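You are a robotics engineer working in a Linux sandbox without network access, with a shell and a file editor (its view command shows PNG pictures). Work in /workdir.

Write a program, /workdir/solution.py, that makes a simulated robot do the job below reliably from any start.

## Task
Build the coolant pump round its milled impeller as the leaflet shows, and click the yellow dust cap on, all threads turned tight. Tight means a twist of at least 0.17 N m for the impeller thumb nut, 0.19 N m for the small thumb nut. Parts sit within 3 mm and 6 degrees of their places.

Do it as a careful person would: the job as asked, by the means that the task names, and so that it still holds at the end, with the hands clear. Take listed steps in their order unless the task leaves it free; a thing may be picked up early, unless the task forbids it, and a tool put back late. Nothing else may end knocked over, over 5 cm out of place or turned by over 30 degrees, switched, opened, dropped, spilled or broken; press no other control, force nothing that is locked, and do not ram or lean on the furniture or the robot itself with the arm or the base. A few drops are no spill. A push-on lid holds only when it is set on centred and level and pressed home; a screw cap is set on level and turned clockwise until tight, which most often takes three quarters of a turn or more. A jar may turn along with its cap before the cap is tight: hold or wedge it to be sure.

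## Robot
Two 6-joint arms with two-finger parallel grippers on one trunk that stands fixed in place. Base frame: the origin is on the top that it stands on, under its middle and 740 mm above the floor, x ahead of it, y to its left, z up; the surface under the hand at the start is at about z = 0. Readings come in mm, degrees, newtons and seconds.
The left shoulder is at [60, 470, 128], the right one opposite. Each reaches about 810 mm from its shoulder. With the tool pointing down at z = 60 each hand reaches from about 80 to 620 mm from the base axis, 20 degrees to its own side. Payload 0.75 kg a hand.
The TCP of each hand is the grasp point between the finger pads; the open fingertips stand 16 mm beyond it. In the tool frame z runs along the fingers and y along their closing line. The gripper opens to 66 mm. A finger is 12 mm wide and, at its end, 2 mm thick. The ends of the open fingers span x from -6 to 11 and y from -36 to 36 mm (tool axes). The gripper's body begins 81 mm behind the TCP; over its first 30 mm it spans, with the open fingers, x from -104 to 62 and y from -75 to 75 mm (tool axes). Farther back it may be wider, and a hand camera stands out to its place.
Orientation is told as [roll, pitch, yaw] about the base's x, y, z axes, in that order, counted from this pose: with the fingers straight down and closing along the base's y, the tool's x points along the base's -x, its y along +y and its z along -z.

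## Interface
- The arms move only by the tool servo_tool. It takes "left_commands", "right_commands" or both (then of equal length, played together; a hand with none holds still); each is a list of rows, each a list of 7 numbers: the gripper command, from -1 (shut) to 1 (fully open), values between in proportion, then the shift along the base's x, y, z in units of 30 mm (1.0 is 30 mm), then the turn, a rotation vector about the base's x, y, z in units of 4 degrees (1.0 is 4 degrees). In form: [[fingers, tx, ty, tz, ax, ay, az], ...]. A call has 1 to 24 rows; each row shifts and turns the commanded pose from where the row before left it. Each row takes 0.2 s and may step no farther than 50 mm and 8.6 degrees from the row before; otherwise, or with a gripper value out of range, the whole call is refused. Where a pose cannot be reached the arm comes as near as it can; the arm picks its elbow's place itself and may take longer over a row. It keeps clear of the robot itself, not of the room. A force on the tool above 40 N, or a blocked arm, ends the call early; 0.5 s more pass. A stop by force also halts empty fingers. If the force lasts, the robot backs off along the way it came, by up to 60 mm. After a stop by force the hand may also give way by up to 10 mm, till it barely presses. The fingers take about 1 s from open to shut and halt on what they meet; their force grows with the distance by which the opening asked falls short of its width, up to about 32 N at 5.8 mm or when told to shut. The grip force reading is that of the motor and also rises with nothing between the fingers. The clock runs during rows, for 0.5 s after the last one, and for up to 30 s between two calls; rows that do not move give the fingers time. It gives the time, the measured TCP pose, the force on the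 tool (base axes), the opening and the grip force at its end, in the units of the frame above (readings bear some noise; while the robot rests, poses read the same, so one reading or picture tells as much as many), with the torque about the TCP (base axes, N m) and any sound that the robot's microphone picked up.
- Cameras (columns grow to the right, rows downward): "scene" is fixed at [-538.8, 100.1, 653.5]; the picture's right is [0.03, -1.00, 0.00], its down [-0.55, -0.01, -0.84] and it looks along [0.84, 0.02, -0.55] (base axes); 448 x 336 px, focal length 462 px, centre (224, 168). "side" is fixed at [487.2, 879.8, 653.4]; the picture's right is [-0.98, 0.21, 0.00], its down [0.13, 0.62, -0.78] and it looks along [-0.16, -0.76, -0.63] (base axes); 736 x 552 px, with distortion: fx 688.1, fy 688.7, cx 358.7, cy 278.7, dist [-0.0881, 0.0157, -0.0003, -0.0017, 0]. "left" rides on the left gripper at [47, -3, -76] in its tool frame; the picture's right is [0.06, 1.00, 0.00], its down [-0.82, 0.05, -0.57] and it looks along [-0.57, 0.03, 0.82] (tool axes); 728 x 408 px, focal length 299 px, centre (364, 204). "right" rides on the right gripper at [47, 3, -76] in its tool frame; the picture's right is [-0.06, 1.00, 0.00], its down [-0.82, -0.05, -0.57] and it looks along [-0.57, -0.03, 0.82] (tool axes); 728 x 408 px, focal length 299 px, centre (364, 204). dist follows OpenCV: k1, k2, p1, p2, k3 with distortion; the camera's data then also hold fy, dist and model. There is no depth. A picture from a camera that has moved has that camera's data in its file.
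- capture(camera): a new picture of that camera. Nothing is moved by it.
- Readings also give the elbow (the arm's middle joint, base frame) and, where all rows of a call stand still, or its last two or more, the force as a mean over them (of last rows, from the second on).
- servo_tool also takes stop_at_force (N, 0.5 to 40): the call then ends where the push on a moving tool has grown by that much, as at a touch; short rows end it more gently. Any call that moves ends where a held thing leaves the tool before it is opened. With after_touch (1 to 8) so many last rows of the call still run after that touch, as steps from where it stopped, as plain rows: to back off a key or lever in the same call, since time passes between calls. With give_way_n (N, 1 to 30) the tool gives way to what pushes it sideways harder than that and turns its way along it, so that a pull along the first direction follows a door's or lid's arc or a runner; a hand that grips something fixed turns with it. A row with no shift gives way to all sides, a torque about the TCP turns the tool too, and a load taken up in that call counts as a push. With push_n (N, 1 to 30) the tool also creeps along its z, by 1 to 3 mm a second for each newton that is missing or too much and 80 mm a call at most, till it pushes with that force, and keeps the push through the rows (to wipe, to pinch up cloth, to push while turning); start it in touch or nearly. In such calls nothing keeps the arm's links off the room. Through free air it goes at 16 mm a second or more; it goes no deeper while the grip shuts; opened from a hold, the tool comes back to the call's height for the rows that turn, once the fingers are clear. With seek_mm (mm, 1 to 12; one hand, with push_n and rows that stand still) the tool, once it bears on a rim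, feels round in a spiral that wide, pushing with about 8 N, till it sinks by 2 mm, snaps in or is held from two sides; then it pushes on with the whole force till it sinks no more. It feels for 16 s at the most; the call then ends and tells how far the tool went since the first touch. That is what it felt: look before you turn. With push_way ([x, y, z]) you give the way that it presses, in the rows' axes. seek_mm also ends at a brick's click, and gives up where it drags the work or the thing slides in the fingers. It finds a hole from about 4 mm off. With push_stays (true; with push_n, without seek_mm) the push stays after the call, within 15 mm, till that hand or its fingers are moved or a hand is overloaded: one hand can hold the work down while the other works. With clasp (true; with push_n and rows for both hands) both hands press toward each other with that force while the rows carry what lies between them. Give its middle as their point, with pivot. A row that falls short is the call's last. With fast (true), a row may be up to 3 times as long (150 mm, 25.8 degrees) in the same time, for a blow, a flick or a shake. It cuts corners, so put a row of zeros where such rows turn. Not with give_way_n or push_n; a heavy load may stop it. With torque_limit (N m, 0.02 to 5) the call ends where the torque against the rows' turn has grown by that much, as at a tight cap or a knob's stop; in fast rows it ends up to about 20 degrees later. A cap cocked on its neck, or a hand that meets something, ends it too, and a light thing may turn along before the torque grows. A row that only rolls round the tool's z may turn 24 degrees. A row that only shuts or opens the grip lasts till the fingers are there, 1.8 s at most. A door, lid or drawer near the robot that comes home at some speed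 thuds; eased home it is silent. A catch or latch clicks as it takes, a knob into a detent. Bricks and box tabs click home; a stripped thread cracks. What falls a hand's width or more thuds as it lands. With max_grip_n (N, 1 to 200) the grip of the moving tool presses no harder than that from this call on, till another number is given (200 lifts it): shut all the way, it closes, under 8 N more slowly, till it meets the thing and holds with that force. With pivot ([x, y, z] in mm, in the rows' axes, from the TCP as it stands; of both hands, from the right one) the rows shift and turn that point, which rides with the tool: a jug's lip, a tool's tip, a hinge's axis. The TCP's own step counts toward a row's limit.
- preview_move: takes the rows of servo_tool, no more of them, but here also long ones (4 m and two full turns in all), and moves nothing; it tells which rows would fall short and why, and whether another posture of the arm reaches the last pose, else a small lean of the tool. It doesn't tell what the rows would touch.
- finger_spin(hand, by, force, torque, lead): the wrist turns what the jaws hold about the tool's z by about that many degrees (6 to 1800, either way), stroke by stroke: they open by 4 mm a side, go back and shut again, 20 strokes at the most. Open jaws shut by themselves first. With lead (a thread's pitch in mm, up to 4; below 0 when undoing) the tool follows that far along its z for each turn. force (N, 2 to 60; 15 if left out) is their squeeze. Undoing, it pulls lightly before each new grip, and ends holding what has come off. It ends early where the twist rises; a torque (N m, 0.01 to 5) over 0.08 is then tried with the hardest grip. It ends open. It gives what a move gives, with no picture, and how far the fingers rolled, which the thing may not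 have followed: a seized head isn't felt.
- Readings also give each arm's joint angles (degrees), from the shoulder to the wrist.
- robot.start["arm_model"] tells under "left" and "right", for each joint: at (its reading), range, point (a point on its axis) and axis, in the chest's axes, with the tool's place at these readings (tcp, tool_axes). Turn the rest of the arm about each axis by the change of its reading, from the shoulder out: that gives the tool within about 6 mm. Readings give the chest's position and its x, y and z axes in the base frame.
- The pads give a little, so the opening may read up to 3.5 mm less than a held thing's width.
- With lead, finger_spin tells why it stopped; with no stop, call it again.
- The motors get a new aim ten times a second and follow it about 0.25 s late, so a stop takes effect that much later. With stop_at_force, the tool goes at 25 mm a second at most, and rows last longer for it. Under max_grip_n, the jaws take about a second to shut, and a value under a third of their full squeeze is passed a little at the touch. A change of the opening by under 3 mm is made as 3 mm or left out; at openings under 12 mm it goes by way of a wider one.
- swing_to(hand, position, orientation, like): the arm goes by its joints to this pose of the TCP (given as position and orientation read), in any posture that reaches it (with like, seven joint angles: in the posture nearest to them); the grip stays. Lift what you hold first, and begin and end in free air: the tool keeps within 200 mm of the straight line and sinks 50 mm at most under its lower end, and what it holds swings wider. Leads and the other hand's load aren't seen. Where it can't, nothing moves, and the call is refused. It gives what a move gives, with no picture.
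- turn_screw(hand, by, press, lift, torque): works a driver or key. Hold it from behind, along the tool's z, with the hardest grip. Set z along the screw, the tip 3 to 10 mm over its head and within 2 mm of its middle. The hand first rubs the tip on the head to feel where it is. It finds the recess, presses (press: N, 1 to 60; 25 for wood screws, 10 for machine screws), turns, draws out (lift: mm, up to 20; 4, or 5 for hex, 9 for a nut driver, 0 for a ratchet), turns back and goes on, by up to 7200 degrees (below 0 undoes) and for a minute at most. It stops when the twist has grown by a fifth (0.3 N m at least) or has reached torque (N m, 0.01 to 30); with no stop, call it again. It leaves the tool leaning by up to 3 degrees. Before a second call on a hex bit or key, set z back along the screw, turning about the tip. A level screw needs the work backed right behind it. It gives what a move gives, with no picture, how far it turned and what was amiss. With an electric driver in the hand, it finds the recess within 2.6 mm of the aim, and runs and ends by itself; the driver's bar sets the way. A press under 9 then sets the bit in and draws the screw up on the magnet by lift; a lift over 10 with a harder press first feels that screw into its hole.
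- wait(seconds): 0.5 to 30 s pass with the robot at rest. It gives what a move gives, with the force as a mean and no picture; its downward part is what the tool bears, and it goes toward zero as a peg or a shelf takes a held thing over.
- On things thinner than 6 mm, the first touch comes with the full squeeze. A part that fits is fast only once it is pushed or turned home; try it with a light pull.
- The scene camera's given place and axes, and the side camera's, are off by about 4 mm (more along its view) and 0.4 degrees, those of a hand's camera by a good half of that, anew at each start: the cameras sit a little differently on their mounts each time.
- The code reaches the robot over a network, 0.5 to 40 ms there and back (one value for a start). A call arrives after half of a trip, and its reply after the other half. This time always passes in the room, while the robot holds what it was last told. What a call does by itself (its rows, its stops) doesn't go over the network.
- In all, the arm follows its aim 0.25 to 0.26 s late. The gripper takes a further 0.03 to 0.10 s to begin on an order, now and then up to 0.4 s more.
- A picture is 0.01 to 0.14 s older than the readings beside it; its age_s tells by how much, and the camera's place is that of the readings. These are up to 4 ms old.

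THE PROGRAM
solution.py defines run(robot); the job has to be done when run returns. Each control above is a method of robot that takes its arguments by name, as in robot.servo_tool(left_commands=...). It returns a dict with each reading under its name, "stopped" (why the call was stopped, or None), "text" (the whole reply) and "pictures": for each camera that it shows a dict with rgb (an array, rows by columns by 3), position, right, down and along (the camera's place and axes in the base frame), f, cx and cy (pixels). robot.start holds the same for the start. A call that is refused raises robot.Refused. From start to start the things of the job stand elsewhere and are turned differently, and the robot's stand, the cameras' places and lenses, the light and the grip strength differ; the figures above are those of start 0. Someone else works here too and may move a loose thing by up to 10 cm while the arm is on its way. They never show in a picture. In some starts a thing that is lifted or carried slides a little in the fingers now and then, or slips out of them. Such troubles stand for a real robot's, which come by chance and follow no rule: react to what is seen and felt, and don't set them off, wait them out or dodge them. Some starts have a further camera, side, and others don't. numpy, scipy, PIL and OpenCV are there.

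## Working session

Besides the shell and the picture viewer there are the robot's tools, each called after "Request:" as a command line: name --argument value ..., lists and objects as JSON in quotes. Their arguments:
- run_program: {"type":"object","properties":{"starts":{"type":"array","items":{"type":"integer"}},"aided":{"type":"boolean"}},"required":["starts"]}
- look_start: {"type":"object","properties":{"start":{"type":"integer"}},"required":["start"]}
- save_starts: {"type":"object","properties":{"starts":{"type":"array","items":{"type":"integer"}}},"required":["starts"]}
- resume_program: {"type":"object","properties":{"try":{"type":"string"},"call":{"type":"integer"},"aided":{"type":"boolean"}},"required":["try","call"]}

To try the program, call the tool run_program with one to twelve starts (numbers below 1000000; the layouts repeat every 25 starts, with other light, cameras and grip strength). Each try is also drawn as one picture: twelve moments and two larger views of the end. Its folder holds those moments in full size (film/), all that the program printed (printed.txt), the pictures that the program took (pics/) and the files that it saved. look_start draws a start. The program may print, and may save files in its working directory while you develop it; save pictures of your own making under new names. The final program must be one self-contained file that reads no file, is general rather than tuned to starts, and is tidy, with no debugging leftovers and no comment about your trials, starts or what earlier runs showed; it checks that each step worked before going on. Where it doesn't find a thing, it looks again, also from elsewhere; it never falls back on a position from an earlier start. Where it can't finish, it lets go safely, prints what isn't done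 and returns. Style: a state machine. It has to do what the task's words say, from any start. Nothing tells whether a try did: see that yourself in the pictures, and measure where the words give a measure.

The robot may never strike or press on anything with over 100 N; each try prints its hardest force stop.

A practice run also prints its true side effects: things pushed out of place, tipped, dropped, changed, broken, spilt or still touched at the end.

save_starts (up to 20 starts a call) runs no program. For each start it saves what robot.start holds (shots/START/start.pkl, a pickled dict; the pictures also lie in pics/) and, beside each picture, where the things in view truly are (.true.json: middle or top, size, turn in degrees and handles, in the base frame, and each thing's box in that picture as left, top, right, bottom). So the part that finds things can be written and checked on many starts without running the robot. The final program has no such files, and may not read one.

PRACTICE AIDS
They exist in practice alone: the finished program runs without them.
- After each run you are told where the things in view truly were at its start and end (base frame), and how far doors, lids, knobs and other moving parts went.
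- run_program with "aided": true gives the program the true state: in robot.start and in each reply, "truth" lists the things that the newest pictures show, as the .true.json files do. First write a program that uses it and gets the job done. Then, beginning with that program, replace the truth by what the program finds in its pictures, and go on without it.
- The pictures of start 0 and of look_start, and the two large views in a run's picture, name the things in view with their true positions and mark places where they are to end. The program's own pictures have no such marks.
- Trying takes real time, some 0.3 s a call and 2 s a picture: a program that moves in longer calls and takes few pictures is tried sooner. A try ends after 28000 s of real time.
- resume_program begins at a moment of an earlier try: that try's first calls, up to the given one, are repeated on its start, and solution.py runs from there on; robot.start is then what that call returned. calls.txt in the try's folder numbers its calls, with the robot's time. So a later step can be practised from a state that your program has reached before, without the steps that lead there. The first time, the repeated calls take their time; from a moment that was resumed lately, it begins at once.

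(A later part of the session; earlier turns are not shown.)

View /workdir/tmp/f70013.png

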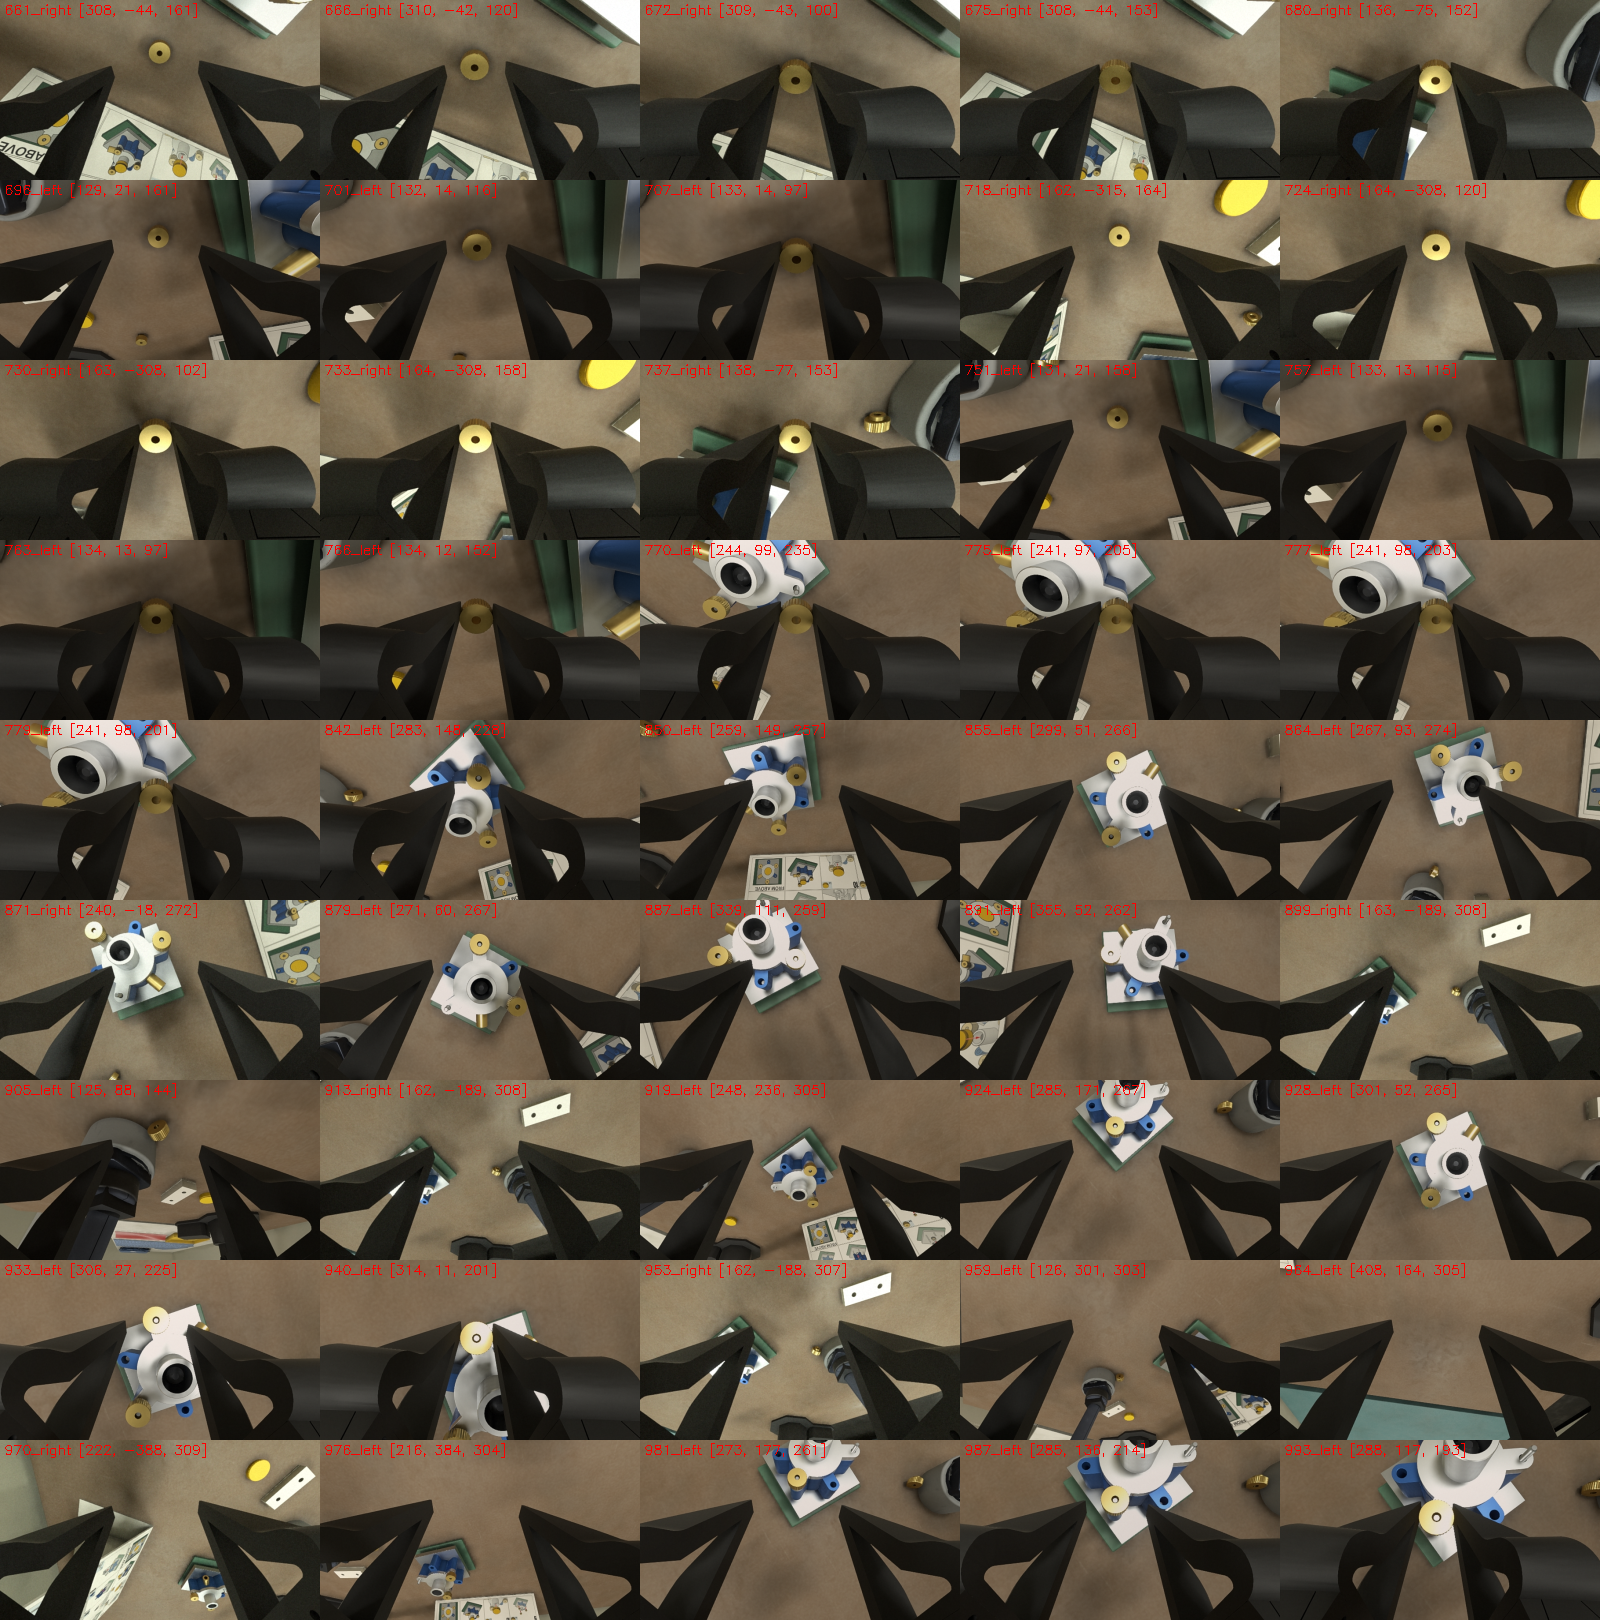

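```bash
cd /workdir && cat src/g_room.py
```

```text
# ---------------------------------------------------------------------- room

def solid(cylinders=(), boxes=()):
    shape = Shape()
    shape.cylinders, shape.boxes = list(cylinders), list(boxes)
    return shape


class Room:
    """What stands where, and ways for the arms that keep clear of it."""

    CELL = 15
    CELLS = np.array([[(x, y, 0.0) for y in range(-690, 751, 15)] for x in range(-330, 751, 15)])

    def __init__(self, arms):
        self.things, self.pins_left = [], len(POCKETS)
        self.lost = {}                                          # where kinds of part were dropped; they may lie any way
        self.mirages = []                                       # what seemed to be there from afar, but was not
        self.pedestal = Thing(Kind("pedestal", pedestal_shape(), [GREEN, WHITE, BLUE], 100, PLATE, 360), None)
        self.bare = np.zeros(self.CELLS.shape[:2], bool)        # where the table's top has been seen
        self.searched = np.zeros_like(self.bare)                # what has been seen well since a search began
        mast, feet = pose([0, 0, 70], rot([0, -18.4, 0])), [pose(arm.linkage.shoulder * [1, 1, 0]) for arm in arms]
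        self.fixtures = [(solid([(0, 0, 45, 0, 0, 40), (0, 0, 32, 0, 40, 95)]), pose()),
                         (solid([(0, 0, 22, 0, 0, 600)]), mast)]
        self.fixtures += [(solid([(0, 0, 105, 0, 0, 20), (0, 0, 80, 0, 20, 150), (-135, 0, 50, 0, 0, 50)]), T)
                          for T in feet]
        self.berth = [(solid([(0, 0, 32, 0, 0, 600)]), mast)]   # about what the robot keeps free round itself
        self.berth += [(solid([(0, 0, 116, 0, 0, 92)], [(-100, 0, 0, 95, 66, 0, 97)]), T) for T in feet]
        self.dice = np.random.default_rng(0)

    def add_leaflet(self, T):
        """Enters the leaflet's board, its foot, and the wall behind it."""
        self.fixtures += [(solid(boxes=[(0, 0, 0, 218, 8, 0, 312)]), T @ LEAFLET_LEAN),
                          (solid(boxes=[(0, 100, 0, 215, 100, 0, 3), (0, 830, 0, 1200, 600, 0, 1200)]), T)]

    def screens(self):
        return self.fixtures + [(self.pedestal.kind.shape, self.pedestal.T)] * (self.pedestal.T is not None)

    def hiding(self, picture):
        """What may hide a part that is being handled, in a camera's frame."""
        holders = [thing for thing in self.things if thing.kind is HOLDER]
        return [(thing.kind.shape, inverse(picture.camera) @ thing.T) for thing in [self.pedestal, *holders]]

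    def forget(self, thing):
        self.things = [other for other in self.things if other is not thing]

    def dismiss(self, thing):
        """Forgets a thing that a close look has not borne out, and keeps it from being seen from afar again."""
        self.forget(thing)
        self.mirages += [thing] * int(thing.scale < 1)

    def lose(self, kind, place):
        self.lost[kind] = place
        self.pins_left += kind is PIN

    def in_view(self, picture, points, least_scale):
        """Which points a picture shows, steeply and large enough."""
        eye, scale = picture.camera[:3, 3], picture.scale_at(points)
        seen = carry(inverse(picture.camera), points)
        shown = (seen[:, 2] > 60) & (scale > least_scale) & (eye[2] > 0.6 * norm(points[:, :2] - eye[:2], axis=1))
        shown[shown] = picture.shows(picture.project(seen[shown]), 8)
        shown[shown] = ~hidden(points[shown], eye, self.screens(), 10)
        return shown

    def perched(self, picture, expected):
        """The dropped parts that a picture shows on the pedestal or against it, the likeliest last."""
        if self.pedestal.T is None:
            return []
        found = [sight_perched(picture, thing.kind, [thing.T], 12, self.pedestal) for thing in expected]
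        found += [sight_perched(picture, way, starts, way.radius / 2, self.pedestal)
                  for kind in self.lost for way in (kind, *kind.fallen) if not way.mirrors
                  for starts in perches(picture, way, self.pedestal)]
        return sorted((thing for thing in found if thing.perched and thing.likeness > 0.52), key=lambda t: t.likeness)

    def observe(self, picture):
        """Takes in and returns the loose parts that a picture shows, and forgets those that it shows to be gone."""
        cells = self.CELLS.reshape(-1, 3)
        shown = self.in_view(picture, cells, 0.3)
        colours = picture.colours_at(picture.project(carry(inverse(picture.camera), cells[shown])))
        self.bare.reshape(-1)[np.flatnonzero(shown)[colours == TABLE]] = True
        self.searched.reshape(-1)[shown & (picture.scale_at(cells) > 0.7)] = True
        expected = [thing for thing in self.things if not thing.in_holder
                    and self.in_view(picture, thing.T[None, :3, 3], min(0.8 * thing.scale, 1.0))[0]]
        for thing in expected:
            within = silhouette(picture, thing.kind, thing.T)[0]
            if not thing.kind.mirrors and len(within) and (within == TABLE).mean() > 0.9:
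                self.forget(thing)
        kinds = [*LOOSE, *(way for kind in self.lost for way in ([PIN, PIN.fallen[0]] if kind is PIN else kind.fallen))]
        seen = sightings(picture, kinds, self.screens(), [thing for thing in expected if not thing.perched])
        seen += [new for new in self.perched(picture, [thing for thing in expected if thing.perched])
                 if not any(new.overlaps(other) and other.likeness > new.likeness for other in seen)]
        seen = [new for new in seen if not any(new.kind is old.kind and new.overlaps(old)
                                               and new.scale < 1.3 * old.scale for old in self.mirages)]
        for new in list(seen):
            rivals = [thing for thing in self.things if not thing.in_holder and thing.overlaps(new)]
            better = new.scale > 1.2 and new.likeness > 0.5 or all(new.worth > 0.8 * thing.worth for thing in rivals)
            if better:
                self.things = [thing for thing in self.things if thing not in rivals] + [new]
            pins_known = any(thing.in_holder for thing in self.things)
            if new.kind is HOLDER and new.likeness > 0.45 and (better or not pins_known):
                pins = pins_in(picture, new, self.pins_left > 0)
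                if PIN in self.lost and new.scale > 1.1 and all(pin.likeness < 0.45 for pin in pins):
                    pins = stray_pin(picture, new) or pins
                self.things = [thing for thing in self.things if not thing.in_holder] + pins
                self.pins_left *= bool(pins)
                seen += pins
        note_sightings(picture, seen)  #dbg
        return [thing for thing in seen if thing in self.things]

    def gap(self, middles, radii, but=()):
        """For each set of balls, how near it comes to anything."""
        least = np.full(len(middles), 100.0)
        low, high = middles.min((0, 1)) - 200, middles.max((0, 1)) + 200
        near = [(thing.kind.shape, thing.T) for thing in self.things
                if thing not in but and (thing.T[:3, 3] > low).all() and (thing.T[:3, 3] < high).all()]
        for shape, T in self.screens() + near:
            least = np.minimum(least, (shape.gap(carry(inverse(T), middles)) - radii).min(1))
        for shape, T in self.berth:
            gap = (shape.gap(carry(inverse(T), middles)) - radii).min(1)
            least = np.minimum(least, np.maximum(gap, gap / 5))
        return least

    def free_round(self, points):
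        """For each set of points, how far it keeps from anything, and from where no table has been seen."""
        inland = cv2.distanceTransform(self.bare.astype(np.uint8), cv2.DIST_L2, 5) * self.CELL
        index = np.round((points - self.CELLS[0, 0])[..., :2] / self.CELL).astype(int)
        i, j = np.moveaxis(np.clip(index, 0, np.array(inland.shape) - 1), -1, 0)
        return np.minimum(2 * inland[i, j].min(1), self.gap(points, np.zeros(1)))

    def clearance(self, arm, angles, width, but=(), load=True):
        middles, radii = arm.balls(angles, width, load)
        return np.minimum(self.gap(middles, radii, but), (middles[..., 2] - radii)[:, radii > 15].min(1) + 5)

    def routes(self, arm, goal):
        """Ways to the angles goal, the short, high and clear ones first. At a tight end, they begin with a sidestep."""
        def raised(angles, height, radius):
            T = arm.linkage.forward(angles)
            T[2, 3] = max(T[2, 3], height)
            wrist = T[:3, 3] - arm.linkage.hand * T[:3, 2] - arm.linkage.shoulder
            now = norm(wrist[:2])
            wanted = min(max(now, 190), radius, np.sqrt(max(575 ** 2 - wrist[2] ** 2, 1e4)))
            angles = arm.linkage.solve(shifted(T, np.r_[wrist[:2] * (wanted / now - 1), 0]))
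            return np.clip(angles, arm.LOWEST, arm.HIGHEST)

        def sidestep(angles, gap):
            if gap > 45 and self.dice.random() < 0.7:
                return angles
            T, (x, y, z, turn) = arm.linkage.forward(angles), self.dice.uniform([-70, -70, 0, -60], [70, 70, 60, 60])
            aside = arm.linkage.solve(pose(T[:3, 3] + (x, y, z), rot_z(turn) @ T[:3, :3]))
            return aside if arm.allows(aside) and abs(aside[5] - angles[5]) < 120 else angles

        def gaps(path):
            middles, radii = arm.balls(path, arm.width if arm.load else max(arm.width, arm.opening))
            return np.minimum(self.gap(middles, radii), (middles[..., 2] - radii).min(1) - 40)

        def way(first, last, height, radius):
            between = [raised(first, height, 600), raised(first, height, radius),
                       raised(last, height, radius), raised(last, height, 600)]
            path = arm.sweep([first, *between * bool(height or radius < 600), last, goal])
            steps, free = np.arange(len(path)), gaps(path)
            wanted = np.minimum(45, np.minimum(ends[0] + 8 * steps, ends[1] + 8 * steps[::-1]))
            return len(path) + 4 * max((wanted - free).max(), 0), free.min(), path

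        ends, shapes = gaps([arm.angles, goal]), list(itertools.product((0, 140, 200, 260, 330), (600, 400, 300, 200)))
        ways = sorted((way(arm.angles, goal, *shape) for shape in shapes), key=lambda w: w[0])
        note(f"  route gap {ways[0][1]:.0f} ends", ends, level=0 if ways[0][1] < min(*ends, 25) - 3 else 3)  #dbg
        yield from (path for _, least, path in ways[:3] if least > min(*ends, 25) - 3)
        ways += [way(sidestep(arm.angles, ends[0]), sidestep(goal, ends[1]), *shape) for shape in shapes * 12]
        note("  detours", [(round(w[0]), round(w[1])) for w in sorted(ways, key=lambda w: w[0])[:4]])  #dbg
        yield from (path for _, _, path in sorted(ways, key=lambda w: w[0])[:10])
```

```bash
cd /workdir && cat src/f_sight.py
```

```text
# --------------------------------------------------------------------- sight

LEAFLET, LEAFLET_LEAN = leaflet_shape(), pose(axes=rot([-30, 0, 0]))


class Thing:
    """A part at a pose, with how like it it looked and at how many pixels a mm."""

    def __init__(self, kind, T, likeness=1.0, scale=1.0, in_holder=False, perched=False):
        self.kind, self.T, self.likeness, self.scale, self.in_holder = kind, T, likeness, scale, in_holder
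        self.perched = perched      # whether it has dropped on the pedestal, or leans against it

    @property
    def worth(self):
        return self.likeness * min(self.scale, 1.5) ** 0.5

    def overlaps(self, other):
        small, large = sorted((self.kind.radius, other.kind.radius))
        return norm(self.T[:2, 3] - other.T[:2, 3]) < 0.6 * large + 0.4 * small + 5 / min(self.scale, other.scale)


def hidden(points, eye, screens, margin=3):
    result = np.zeros(len(points), bool)
    for shape, T in screens:
        result |= shape.hides(carry(inverse(T), points), carry(inverse(T), eye), margin)
    return result


def find_leaflet(pictures):
    """Where the leaflet's board stands: there, its outline has paper inside and none outside."""
    x, y, turn = np.meshgrid(np.arange(250, 800, 12), np.arange(-450, 450, 12), np.arange(-170, -9, 4), indexing="ij")
    places = np.c_[x.ravel(), y.ravel(), turn.ravel()].astype(np.float32)
    for fine in (False, True):
        score = sum(leaflet_score(picture, places, 8 if fine else 16) for picture in pictures)
        best = places[score.argmax()]
        near = itertools.product(range(-15, 16, 3), range(-15, 16, 3), range(-4, 5))
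        places = best + np.array(list(near), np.float32)
    return pose([*best[:2], 0], rot_z(best[2]))


def leaflet_score(picture, places, margin):
    light = np.clip(picture.tone[..., 0] / np.percentile(picture.tone[..., 0], 95), 0, 1)
    paper = (picture.colours == WHITE) * light ** 2
    known = ((picture.colours != BLACK) & (picture.free > 0)).astype(np.float32)
    image = cv2.copyMakeBorder(np.dstack([paper * known, known]).astype(np.float32), 1, 1, 1, 1, cv2.BORDER_CONSTANT)
    points = LEAFLET.points[::1 if margin < 10 else 2]
    inward = np.cross(LEAFLET.tangents, [0, -1, 0])[::1 if margin < 10 else 2] * margin
    back, score = inverse(picture.camera).astype(np.float32), np.zeros(len(places), np.float32)
    c, s = np.cos(np.radians(places[:, 2])), np.sin(np.radians(places[:, 2]))

    def read(point):
        x, y, z = carry(LEAFLET_LEAN, point).astype(np.float32)
        spots = np.c_[places[:, 0] + c * x - s * y, places[:, 1] + s * x + c * y, 0 * c + z]
        seen = spots @ back[:3, :3].T + back[:3, 3]
        u, v = np.clip(picture.project(seen) + 1.5, 0, [picture.width + 1, picture.height + 1]).astype(int).T
        return image[v, u].T

    for point, step in zip(points, inward):
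        (inside, inside_known), (outside, outside_known) = read(point + step), read(point - step)
        score += (inside - outside) * inside_known * outside_known + 0.3 * (inside - 0.5 * inside_known)
    return score / len(points)


def patches(picture):
    """Middles, sizes and colours of the patches that stand out from the table."""
    for colours in ([WHITE, BLACK, YELLOW, GREEN, BLUE], [WHITE, GREEN], [WHITE], [BLACK], [YELLOW], [BLUE]):
        mask = np.isin(picture.colours, colours).astype(np.uint8) & picture.free
        for cleaning in (cv2.MORPH_CLOSE, cv2.MORPH_OPEN):
            mask = cv2.morphologyEx(mask, cleaning, np.ones((3, 3)))
        count, labels, stats, middles = cv2.connectedComponentsWithStats(mask)
        for i in range(1, count):
            left, top, width, height, area = stats[i]
            if area >= 25:
                window = np.s_[top:top + height, left:left + width]
                yield middles[i], area, np.bincount(picture.colours[window][labels[window] == i], minlength=6) / area


def silhouette(picture, kind, T):
    """The colours within a part's outline and just round it, and the share of the part that is in view."""
    eye = carry(inverse(T), picture.camera[:3, 3])
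    shadow = -eye[:2] * kind.height / max(eye[2] - kind.height, 20)
    side = np.linspace(-1, 1, 28) * (1.35 * kind.radius + 0.6 * norm(shadow) + 3)
    ground = np.array([(x + shadow[0] / 2, y + shadow[1] / 2, -0.01) for x in side for y in side])
    inside = kind.shape.hides(ground, eye, margin=0)
    fringe = ~kind.shape.hides(ground, eye, margin=2) & kind.shape.hides(ground, eye, margin=4 + kind.radius / 6)
    pixels = picture.project(carry(inverse(picture.camera) @ T, ground))
    within = picture.colours_at(pixels[inside])
    return within, picture.colours_at(pixels[fringe]), len(within) / max(inside.sum(), 1)


def likeness(picture, kind, fit):
    """How much a fitted part looks the part, from 0 to 1."""
    within, around, shown = silhouette(picture, kind, picture.camera @ fit.T)
    if shown < 0.55 or len(around) < 4:
        return 0.0
    if kind.mirrors:
        return fit.share * (around == TABLE).mean()
    coloured = np.isin(within, kind.colours).mean() ** 0.5 * (1 - np.isin(around, kind.colours).mean())
    favour = np.interp(tilt_of(kind.lie), (0, 120, 180), (1, 1.1, 1.3))     # upside down, the upright outline fits too
    return fit.share * coloured * shown ** 0.3 * favour


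def sight(picture, kind, place, reach, turns=None):
    """The best fit of a kind of part that stands on the table within reach mm of a pose."""
    T = inverse(picture.camera) @ place
    scale = picture.scale_at(place[:3, 3])
    fit = picture.search(kind.shape, T, (20, 20, *picture.doubt, 10 if kind.period else 0.1), 2 + reach * scale,
                         turns or range(0, kind.period or 1, 6), tries=6 if kind.period == 360 else 3)
    return Thing(kind, level(picture.camera @ fit.T), likeness(picture, kind, fit), scale)


def sightings(picture, kinds, screens, expected=()):
    """The parts of these kinds that a picture shows, the likeliest first."""
    eye, tried = picture.camera[:3, 3], []
    found = [sight(picture, thing.kind, shifted(thing.T, -UP * thing.T[2, 3]), 12) for thing in expected]
    for middle, area, shares in patches(picture):
        for kind in kinds:
            place = picture.on_plane(middle, kind.height / (1 if kind is PIN else 2))   # a pin shows only by its top
            scale = picture.scale_at(place)
            size = area / scale ** 2 / kind.radius ** 2
            if GREEN in kind.colours:
                fits = shares[GREEN] > 0.01 and shares[WHITE] > 0.2 and 0.1 < size < 4
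            else:
                least, most = 0.15 if kind.mirrors else 0.4, 7.5 - min(kind.radius, 45) / 9
                fits = shares[kind.colours].sum() > 0.4 and least < size < most
            steep = eye[2] > 0.55 * norm(place[:2] - eye[:2])
            if (fits and steep and scale * kind.radius > 3.5 and norm(place[:2]) < 800
                    and not any(other is kind and norm(place - spot) < 0.3 * kind.radius for other, spot in tried)
                    and not hidden([place], eye, screens)[0]):
                tried.append((kind, place))
                reach = kind.radius * (1 if GREEN in kind.colours or kind.mirrors else 0.5)
                found.append(sight(picture, kind, pose(place * [1, 1, 0]), reach))
    chosen = []
    for thing in sorted(found, key=lambda thing: -thing.likeness - thing.kind.radius / 300):
        bulky = [(other.kind.shape, other.T) for other in chosen if other.kind.radius > 2 * thing.kind.radius]
        if (thing.likeness > 0.33 and not any(thing.overlaps(other) for other in chosen)
                and not hidden([thing.T[:3, 3] + UP * thing.kind.height / 2], eye, bulky)[0]):
            chosen.append(thing)
    return chosen


def headroom(kind, feet, axes, pedestal):
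    """How far a part with these axes keeps from the table and the pedestal, at each of some places of its foot."""
    points = feet[:, None] + kind.shape.edges(np.zeros(3))[0] @ axes.T
    return np.minimum(points[..., 2], pedestal.kind.shape.gap(carry(inverse(pedestal.T), points))).min(1)


def sight_perched(picture, kind, starts, reach, pedestal):
    """The best fit of a part that is not flat on the table, within reach mm of one of some poses."""
    back, scale = inverse(picture.camera), picture.scale_at(starts[0][:3, 3])
    slid = sorted((picture.slide(kind.shape, back @ T, 2 + reach * scale) for T in starts), key=lambda start: -start[0])
    tilt, screens = 8 if kind.radius > 30 else 0.5, [(pedestal.kind.shape, back @ pedestal.T)]
    fit = max((picture.fit(kind.shape, T, (20, 20, 10, tilt, tilt, 10 if kind.period else 0.1),
                           (6, 4, 2.5, 2.5, 1.5, 1.5), screens) for _, T in slid[:15]), key=lambda f: f.worth)
    T = picture.camera @ fit.T
    within = silhouette(picture, kind, T)[0]
    loose = pedestal.kind.shape.gap(carry(inverse(pedestal.T) @ T, [UP * kind.height / 2]))[0] > 0
    rests = abs(headroom(kind, T[None, :3, 3], T[:3, :3], pedestal)[0]) < 9
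    coloured = np.isin(within, kind.colours).mean() ** 0.5 if len(within) and fit.count > 25 else 0.0
    return Thing(kind, T, fit.share * coloured * loose * rests, scale, perched=tilt_of(T) > 3.5 or T[2, 3] > 8)


def perches(picture, kind, pedestal):
    """For each patch of a part's colour by the pedestal, poses in which the part could rest there."""
    shape, eye = pedestal.kind.shape, picture.camera[:3, 3]
    leans = [np.zeros(3)] + [polar(tilt, way) for tilt in (13, 26) for way in range(0, 360, 45) if kind.radius > 30]
    ways = [rot(lean) @ rot_z(turn) for lean in leans for turn in range(0, kind.period or 1, 12)]
    mask = (picture.colours == kind.colours[0]).astype(np.uint8) & picture.free
    if kind.colours[0] == WHITE:
        outline = picture.project(carry(inverse(picture.camera) @ pedestal.T, shape.points))
        cv2.fillConvexPoly(mask, cv2.convexHull(np.round(outline).astype(np.int32)), 0)
    _, _, stats, middles = cv2.connectedComponentsWithStats(cv2.morphologyEx(mask, cv2.MORPH_OPEN, np.ones((3, 3))))

    def lowest(line, axes):
        feet = line - axes[:, 2] * kind.height / 2
        return pose(feet[(headroom(kind, feet, axes, pedestal) > -4).argmax()], axes)

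    for middle, area in zip(middles[1:], stats[1:, 4]):
        line = np.array([picture.on_plane(middle, z) for z in range(4, 140, 4)])
        line = line[~hidden(line, eye, [(shape, pedestal.T)], 0)]
        if (len(line) and 0.3 < area / (picture.scale_at(line[0]) * kind.radius) ** 2 < 7
                and norm(line[:, :2] - pedestal.T[:2, 3], axis=1).min() < 95 + kind.radius):
            yield [lowest(line, axes) for axes in ways]


def fit_in_hand(picture, load, held, mount, screens):
    """The fit of a load that was last at pose held of the tool. Unless the picture speaks against it, it still is."""
    shape, back = load.kind.shape, inverse(mount)
    usual = np.array([1.0, 0.6, 3.5, 1.5, 4, 4 if load.kind.period else 0.5])

    def merit(fit):
        slip = step_between(pose(TIP), mount @ fit.T @ inverse(held) @ pose(TIP))
        return fit.worth - 0.02 * ((slip / usual)[:5] ** 2).sum()

    best = picture.fit(shape, back @ held, (0.5, 0.4, 0.5, 0.6, 1, 0.6), (2, 1.5, 1.5), screens, held[:3, :3])
    mark = max(merit(best) + 0.05, 0.25)
    for slip in np.random.default_rng(0).normal(size=(300, 6)) * usual:
        if best.share > 0.9 * load.likeness:
            break
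        start = nudge(pose(TIP), slip) @ pose(-TIP) @ held
        fit = picture.fit(shape, back @ start, (2, 1, 2, 2, 5, 3), (7, 4, 2.5, 1.5, 1.5), screens, start[:3, :3])
        if merit(fit) > mark:
            best, mark = fit, merit(fit)
    return best


def pins_in(picture, holder, likely):
    """The pins that stand in a holder. Where the picture cannot tell, they are taken to be there if that is likely."""
    back, pins = inverse(picture.camera), []
    for x in POCKETS:
        T = holder.T @ pose([x, 0, POCKET_FLOOR])
        fit = picture.fit(PIN.shape, back @ T, (0.6, 0.6, 0.2, 2, 2, 0.1), (2.5, 1.5, 1.5),
                          [(HOLDER.shape, back @ holder.T)])
        note(f"  pin share {fit.share:.2f} n {fit.count:.0f} scale {holder.scale:.2f}", level=2)  #dbg
        if fit.count < 10 or holder.scale < 1.1:
            pins += [Thing(PIN, T, 0.3, holder.scale, True)] * likely
        elif fit.share > 0.45:
            pins.append(Thing(PIN, picture.camera @ fit.T, fit.share, holder.scale, True))
    return pins


def stray_pin(picture, holder):
    """A list with the pin, if any, that has dropped on its holder: standing, lying, or leaning in a pocket's mouth."""
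    picture, T, (lying, leaning) = copy.copy(picture), inverse(picture.camera) @ holder.T, PIN.fallen
    picture.free, picture._edge_maps, fits = picture.free.copy(), None, []
    mouths = [[polar(4.8, angle, 20) + (x, 0, 0) for angle in range(0, 360, 20)] for x in POCKETS]
    for outline in (rectangle(45, 18, 0), rectangle(45, 18, 20), *mouths):
        cv2.polylines(picture.free, [np.round(picture.project(carry(T, outline))).astype(np.int32)], True, 0, 3)
    for x, y in itertools.product(range(-40, 41, 8), range(-12, 13, 8)):
        fits.append((PIN, picture.search(PIN.shape, T @ pose([x, y, 20]), (5, 5, 0.3, 0.3, 0.3, 0.1),
                                         6 * holder.scale)))
    for x in POCKETS:
        fits.append((lying, picture.search(lying.shape, T @ pose([x, 0, 20]), (20, 20, 0.3, 0.3, 0.3, 10),
                                           22 * holder.scale, range(0, 180, 8))))
        fits += [(leaning, picture.fit(leaning.shape, T @ pose(polar(8.5, turn, 14.5) + (x, 0, 0), rot_z(turn)),
                                       (0.5, 0.5, 1, 3, 3, 8), screens=[(HOLDER.shape, T)]))
                 for turn in range(0, 360, 15)]
    kind, fit = max(fits, key=lambda choice: choice[1].worth)
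    note(f"  stray pin {tilt_of(kind.lie):.0f} share {fit.share:.2f} n {fit.count:.0f}", step_between(T, fit.T), level=1)  #dbg
    return [Thing(kind, picture.camera @ fit.T, fit.share, holder.scale, True)] * int(fit.worth > 0.3)
```

```bash
cd /workdir && cat src/h_plan.py
```

```text
# ------------------------------------------------------------------ planning

class Step:
    """A part and its seat on the pedestal.

    entry is how far above the seat it first meets what guides it, and rest where it comes to lie by a push
    of that many newtons. A nut is turned down from there, till it is tight at that many N m.
    """

    def __init__(self, kind, place, entry, turns=range(0, 360, 15), push=7, rest=0, pitch=0, tight=0):
        self.kind, self.entry, self.push, self.rest, self.pitch, self.tight = kind, entry, push, rest, pitch, tight
        self.seats = [pose(place, rot_z(turn)) for turn in turns]


STEPS = [Step(SEAL, (0, 0, 40), SHAFT_TOP - 40, push=13),
         Step(SPACER, (0, 0, 49), SHAFT_TOP - 49),
         *(Step(PIN, polar(HOLE_CIRCLE, angle, 26), 14) for angle in HOLES),
         Step(IMPELLER, (0, 0, 58), SHAFT_TOP - 58, range(30, 390, 60)),
         Step(IMPELLER_NUT, (0, 0, 89), SHAFT_TOP - 89, push=6, rest=7, pitch=1.25, tight=0.17),
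         Step(CASING, (0, 0, 40), STUD_TOP - 40, [0]),
         Step(COVER, (0, 0, 80), STUD_TOP - 80, [0, 120, 240]),
         *(Step(NUT, polar(STUD_CIRCLE, angle, 88), STUD_TOP - 88, push=6, rest=6, pitch=1, tight=0.19)
           for angle in STUDS),
         Step(CAP, (0, 0, 108), 10, push=18)]

NEVER = 1e3     # the cost of what cannot be done
DEAD_END = 300  # the cost of leaving a part where no hand can take it on to its seat


def cost_of(choice):
    return choice[0]


def crowding(free):
    """The cost of putting a part down with so little room round it."""
    return np.interp(free, (10, 15, 30, 55), (NEVER, 30, 8, 0))


def tip_for(kind):
    """The point of the tool that is set on a part's axis or wall; nuts turn about the tool's own axis."""
    return TIP * [0, 1, 1] if kind in (NUT, IMPELLER_NUT) else TIP


def opening_for(kind):
    return min(kind.width + 21, Arm.OPEN)


def let_go_at(kind):
    """How wide the fingers open on the pedestal; inside the casing there is little room."""
    return kind.width + (5 if kind is CASING else 8)


def lift_off(T):
    """From a grasp, the tool goes straight up till the part is free, and then back along its axis."""
    return shifted(T, 24 * UP), shifted(T, 24 * UP) @ pose(-30 * UP)


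def grasps(kind):
    """Tool poses in the part's frame, and how far each leans from the part's axis.

    Leaning fingers are shifted to keep their corners off the table, and off the casing's ears.
    """
    if kind is not kind.upright:
        return fallen_grasps(kind)
    if kind is CASING:
        spots = [pose(polar(34, angle), rot_z(angle + turn)) for angle in range(0, 360, 60) for turn in (90, -90)]
        shifts = {lean: np.array([1 / 4, 0, 1 / 6]) * max(-lean - 16, 0) for lean in (0, -8, 8, -16, -31, -40)}
    else:
        spots = [pose(axes=rot_z(turn)) for turn in range(0, 360, 60 if kind is IMPELLER else 15)]
        shifts = {lean: UP * abs(lean) / 13 for lean in (0, -8, 8, -16, 16, -24, 24, -30, -40)}
    poses = [spot @ pose(UP * kind.grip_z + shift, DOWN @ rot([0, lean, 0])) @ pose(-tip_for(kind))
             for lean, shift in shifts.items() for spot in spots]
    return np.array(poses), np.repeat(np.abs(list(shifts)), len(spots))


def fallen_grasps(kind):
    """Like grasps, for a fallen part: across its round wall, at best leaning toward its top with the camera up."""
    poses, leans, middle = [], [], carry(kind.lie, UP * kind.grip_z)
    for lean, flip in [*itertools.product((-20, 0, 10, 20), (0, 180)), (30, 0), (40, 0)]:
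        T = pose(middle, DOWN @ rot([0, lean, 0]) @ rot_z(flip)) @ pose(4 * UP - TIP)
        T = shifted(T, UP * max(0.7 - carry(T, TIP + [(-5, 0, 0), (5, 0, 0)])[:, 2].min(), 0))
        for turn in range(0, 360, kind.period or 15):
            poses.append(pose(axes=rot_z(turn)) @ T)
            leans.append(abs(tilt_of(kind.lie) - lean) + flip / 6)
    return np.array(poses), np.array(leans)


def ways_down(kind, held):
    """Poses in which a load may be put on the table, with their costs: upright, about to stand up, or on its side."""
    hinge = held[1, :3] * [1, 1, 0] / norm(held[1, :2])
    tilts = [(tilt, abs(tilt)) for tilt in range(-kind.totter, kind.totter + 1, 10)]
    tilts += [(tilt + 180, cost) for tilt, cost in tilts] if kind.reversible else []
    for tilt, cost in tilts + [(90, 100), (-90, 100)] * bool(kind.fallen):
        axes = rot(hinge * tilt)
        if -70 < np.degrees(np.arctan2(*(held[:3, :3] @ axes[2])[::2] * (1, -1))) < 50:
            yield pose(-UP * (kind.rim @ axes[2]).min(), axes), cost


def distinct(poses):
    """The numbers of the poses that differ, and for each pose which of them it is."""
    rounded = np.round(poses.reshape(-1, 16) + 1e-4, 2)
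    _, first, back = np.unique(rounded, axis=0, return_index=True, return_inverse=True)
    return first, back.ravel()


class Planner:
    """Chooses arms, grasps and places by their cost: for little room, a stretched elbow and a twisted wrist."""

    def __init__(self, arms, room):
        self.arms, self.room, self.banned = arms, room, []

    def costs(self, arm, poses, lifts, width, elbow, but=(), twist=0):
        """The cost of each tool pose, reached from the given offsets, with an elbow bent that far at least."""
        first, back = distinct(poses)
        ways = np.repeat(poses[first][:, None], lifts.shape[-2], 1)
        ways[..., :3, 3] += lifts[first] if lifts.ndim == 3 else lifts
        angles = arm.angles_for(ways)
        bend = angles[..., 2].min(1)
        possible = arm.allows(angles).all(1) & (bend > elbow)
        cost = np.full(len(ways), NEVER)
        if possible.any():
            room = self.room.clearance(arm, angles[possible].reshape(-1, 6), width, but, load=False)
            room = room.reshape(-1, ways.shape[1]).min(1)
            at = angles[possible, 0]
            cost[possible] = (np.interp(room, (-3, -2.9, 0, 4, 15), (NEVER, 20, 8, 3, 0))
                              + np.maximum(60 - bend[possible], 0) ** 2 / 25 + np.abs(at[:, 3]) / 10
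                              + np.maximum(np.abs(at[:, 4] - 65) - 40, 0) / 2
                              + np.abs(at[:, 5] - twist) / 50 + np.maximum(np.abs(at[:, 5]) - 140, 0) / 3)
        for other, T in self.banned:
            if other is arm:
                cost[norm((ways[:, 0] - T)[:, :3] * [40, 40, 40, 1], axis=(1, 2)) < 12] = NEVER
        return cost[back]

    def edges_in_view(self, arm, kind, grips, poses):
        """How much of the pedestal the camera sees past a part, for each grip of it and each pose of the tool."""
        picture, pedestal = arm.mounted(copy.copy(arm.view), kind.width), self.room.pedestal
        return np.array([picture.visible_edges(pedestal.kind.shape, inverse(T @ arm.mount) @ pedestal.T,
                                               [(kind.shape, inverse(grip @ arm.mount))])[4].sum()
                         for grip, T in zip(grips, poses)])

    def seat_costs(self, arm, step, grips, elbow=44):
        """For each pose of the tool in the part's frame, the cost of setting the part on each of its seats."""
        poses = (self.room.pedestal.T @ np.array(step.seats) @ grips[:, None]).reshape(-1, 4, 4)
        lifts = np.outer((0, 12, step.entry + 30), UP)
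        cost = self.costs(arm, poses, lifts, let_go_at(step.kind), elbow, twist=-60 * (step.pitch > 0))
        able = np.flatnonzero(cost < NEVER)
        if len(able):
            first, back = distinct(poses[able])
            edges = self.edges_in_view(arm, step.kind, grips[able[first] // len(step.seats)],
                                       pose(UP * (step.entry + 5)) @ poses[able[first]])
            cost[able] += np.interp(edges, (10, 20, 35), (25, 6, 0))[back]
        return cost.reshape(len(grips), -1)

    def overview(self, arm, T):
        """A pose near T from which an arm sees much of the pedestal past its load."""
        sight_line = (T @ arm.mount)[:3, 2] * [1, 1, 0]
        sight_line /= norm(sight_line)
        poses = [shifted(T, UP * up - sight_line * back) for back in (0, 30, 60, 90) for up in (0, 30)]
        poses = [T] + [arm.pose_at(angles) for angles in self.in_the_clear(arm, poses[1:], 10)]
        edges = self.edges_in_view(arm, arm.load.kind, [inverse(arm.held)] * len(poses), poses)
        note("  overview", edges, level=1)  #dbg
        return poses[np.minimum(edges, 40).argmax()]

    def fetch_costs(self, arm, kind, poses, elbow, but=()):
        """For each pose of the tool, the cost of taking a kind of thing there."""
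        lifts = -poses[:, None, :3, 2] * np.array([0, 15, kind.deep + 40])[:, None]
        return self.costs(arm, poses, lifts, opening_for(kind), elbow, but)

    def onward_costs(self, arm, step, kind):
        """For each grasp of a kind of thing, the cost of bringing it to its seat without a change of grip."""
        grips, leans = grasps(kind)
        steepest = 0 if step.pitch else 30
        return self.seat_costs(arm, step, inverse(kind.lie) @ grips).min(1) + NEVER * (leans > steepest)

    def plan(self, thing, step, present=None):
        """The arm and the grasp for a thing, and whether they bring it to its seat or only to a better place."""
        kind, choices, best = thing.kind, [], (NEVER / 2, None)
        grips, leans = grasps(kind)
        but = [other for other in self.room.things if other is thing or thing.in_holder and other.kind is HOLDER]
        for arm in self.arms:
            poses = thing.T @ grips
            fetch = self.fetch_costs(arm, kind, poses, 38, but) + (leans / 8) ** 2
            if arm is present:
                fetch += np.minimum(norm(poses[:, :3, :3] - arm.pose[:3, :3], axis=(1, 2)) * 8, 2.5) - 4
            for cost, direct in ((fetch + self.onward_costs(arm, step, kind), True),
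                                 (fetch + (60 if kind is PIN else 30), False)):
                choices.append((cost.min(), arm, grips[cost.argmin()], direct))
        for cost, arm, grip, direct in sorted(choices, key=cost_of):
            if cost < best[0] and not direct:
                cost += np.clip(self.resting_place(arm, step, inverse(grip) @ kind.lie)[0] - 25, 0, DEAD_END)
            best = min(best, (cost, (arm, grip, direct)), key=cost_of)
        return best[1]

    def resting_cells(self, kind, arms):
        """Places on the table with room for a part, apart from each other, and best within reach of these arms."""
        room, chosen = self.room, []
        cells = room.CELLS[room.bare]
        ring = [polar(0.75 * kind.radius, angle, 5) for angle in range(0, 360, 45)]
        cost = crowding(room.free_round(cells[:, None] + ring)) + norm(cells - room.pedestal.T[:3, 3], axis=1) / 100
        for arm in arms:
            distance = norm(cells[:, :2] - arm.linkage.shoulder[:2], axis=1)
            cost += np.interp(distance, (150, 230, 500, 580, 720, 1000), (50, 0, 0, 12, 50, 80))
        while len(chosen) < 16 and cost.min(initial=NEVER) < NEVER / 2:
            chosen.append(cells[cost.argmin()])
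            cost[norm(cells - chosen[-1], axis=1) < 15 + 2 * len(chosen)] = NEVER
        return chosen

    def resting_place(self, arm, step, held):
        """The cost and the pose of a free place for a load, at best one from where a hand can take it to its seat."""
        kind, best, lifts = step.kind, (NEVER / 2, None), np.outer((0, 20, 60), UP)
        grips, leans = grasps(kind)
        onward, builder = min(((self.onward_costs(other, step, kind) + (leans / 8) ** 2, other) for other in self.arms),
                              key=lambda choice: choice[0].min())
        onward -= onward.min()
        grips, onward = grips[onward < 100], onward[onward < 100]
        for cell in self.resting_cells(kind, (arm, builder)):
            upright = np.array([pose(cell, rot_z(turn)) for turn in range(0, 360, 15)])
            later = crowding(self.room.free_round(np.array([carry(T, kind.shape.points[::3]) for T in upright])))
            later += norm(cell - self.room.pedestal.T[:3, 3]) / 100
            if later.min() < best[0]:
                fetch = self.fetch_costs(builder, kind, (upright[:, None] @ grips).reshape(-1, 4, 4), 42)
                later += np.minimum((fetch.reshape(len(upright), -1) + onward).min(1), DEAD_END)
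            for way, cost in ways_down(kind, held):
                if later.min() + cost < best[0]:
                    total = later + cost + self.costs(arm, upright @ way @ inverse(held), lifts, kind.width + 16, 38)
                    best = min(best, (total.min(), upright[total.argmin()] @ way), key=cost_of)
        return best

    def in_the_clear(self, arm, poses, least=40):
        """The angles of those poses that an arm can take with room to spare."""
        angles = arm.angles_for(np.array(poses))
        angles = angles[arm.allows(angles) & (angles[:, 2] > 38)]
        return angles[self.room.clearance(arm, angles, arm.OPEN) > least] if len(angles) else angles

    def hover(self, arm, thing, T):
        """Angles from which the camera sees all of a thing that is to be gripped at pose T."""
        kind = thing.kind
        wide, back = (45 if kind.upright is PIN else kind.radius), kind.deep + 45
        poses = [T @ pose([side * wide, 0, -back - far * wide])
                 for side, far in ((0.5, 0.8), (0, 0.8), (0.5, 0), (0, 0))]
        return [*self.in_the_clear(arm, poses, 15), arm.angles_for(poses[-1])][0]

    def round_shoulder(self, arm, radius, angle, height, twist=0):
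        """An upright tool pose; the angle counts from straight ahead toward the other arm."""
        angle *= -np.sign(arm.linkage.shoulder[1])
        return pose(arm.linkage.shoulder * [1, 1, 0] + polar(radius, angle, height), rot_z(angle + twist) @ DOWN)

    def parking(self, arm, twist=0):
        poses = [self.round_shoulder(arm, radius, angle, 250, twist)
                 for radius in (210, 170) for angle in (45, 65, 85, 105)]
        return [*self.in_the_clear(arm, poses), arm.angles_for(poses[-1])][0]

    def pedestal_views(self, arm):
        """Angles from which an arm's camera sees the pedestal, from different sides."""
        middle = self.room.pedestal.T[:3, 3]
        way = bearing(middle - arm.linkage.shoulder)
        middle = middle - polar(max(norm((middle - arm.linkage.shoulder)[:2]) - 510, 0), way)
        views = (0, 185), (70, 185), (-70, 185), (-35, 230), (35, 230), (0, 260)
        return self.in_the_clear(arm, [pose(middle - polar(60, way + turn) + UP * height, rot_z(way + turn) @ DOWN)
                                       for turn, height in views], 25)

    def seat_views(self, kind, T):
        """Arms and their angles for looking at a part at pose T on the pedestal, the best view first."""
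        views = []
        for arm in self.arms:
            picture = copy.copy(arm.view)
            for angles in self.pedestal_views(arm):
                picture.camera = arm.pose_at(angles) @ arm.mount
                edges = picture.visible_edges(kind.shape, inverse(picture.camera) @ T, self.room.hiding(picture))[4]
                views.append((-edges.sum() * picture.scale_at(T[:3, 3]), arm, angles))
        return [view[1:] for view in sorted(views, key=cost_of)]

    def lookout(self, hints):
        """The arm and the angles from which most is seen of what has not been searched, above all near the hints."""
        cells = self.room.CELLS[::2, ::2][~self.room.searched[::2, ::2]]
        cells = cells[self.room.gap(cells[:, None] + UP, np.zeros(1)) > 5]
        interest = sum(weight * np.exp(-(norm(cells[:, :2] - place[:2], axis=1) / spread) ** 2)
                       for place, spread, weight in hints)
        best = (0.5, None, None)
        for arm in self.arms:
            picture = copy.copy(arm.view)
            poses = [self.round_shoulder(arm, radius, angle, 230, twist) for radius in (220, 340, 460)
                     for angle in range(-25, 140, 20) for twist in range(-150, 151, 60)]
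            for angles in self.in_the_clear(arm, poses):
                picture.camera = arm.pose_at(angles) @ arm.mount
                effort = 1 + np.abs(angles - arm.angles).max() / 400
                gain = interest[self.room.in_view(picture, cells, 0.75)].sum() / effort
                best = max(best, (gain, arm, angles), key=lambda choice: choice[0])
        return best[1:]
```

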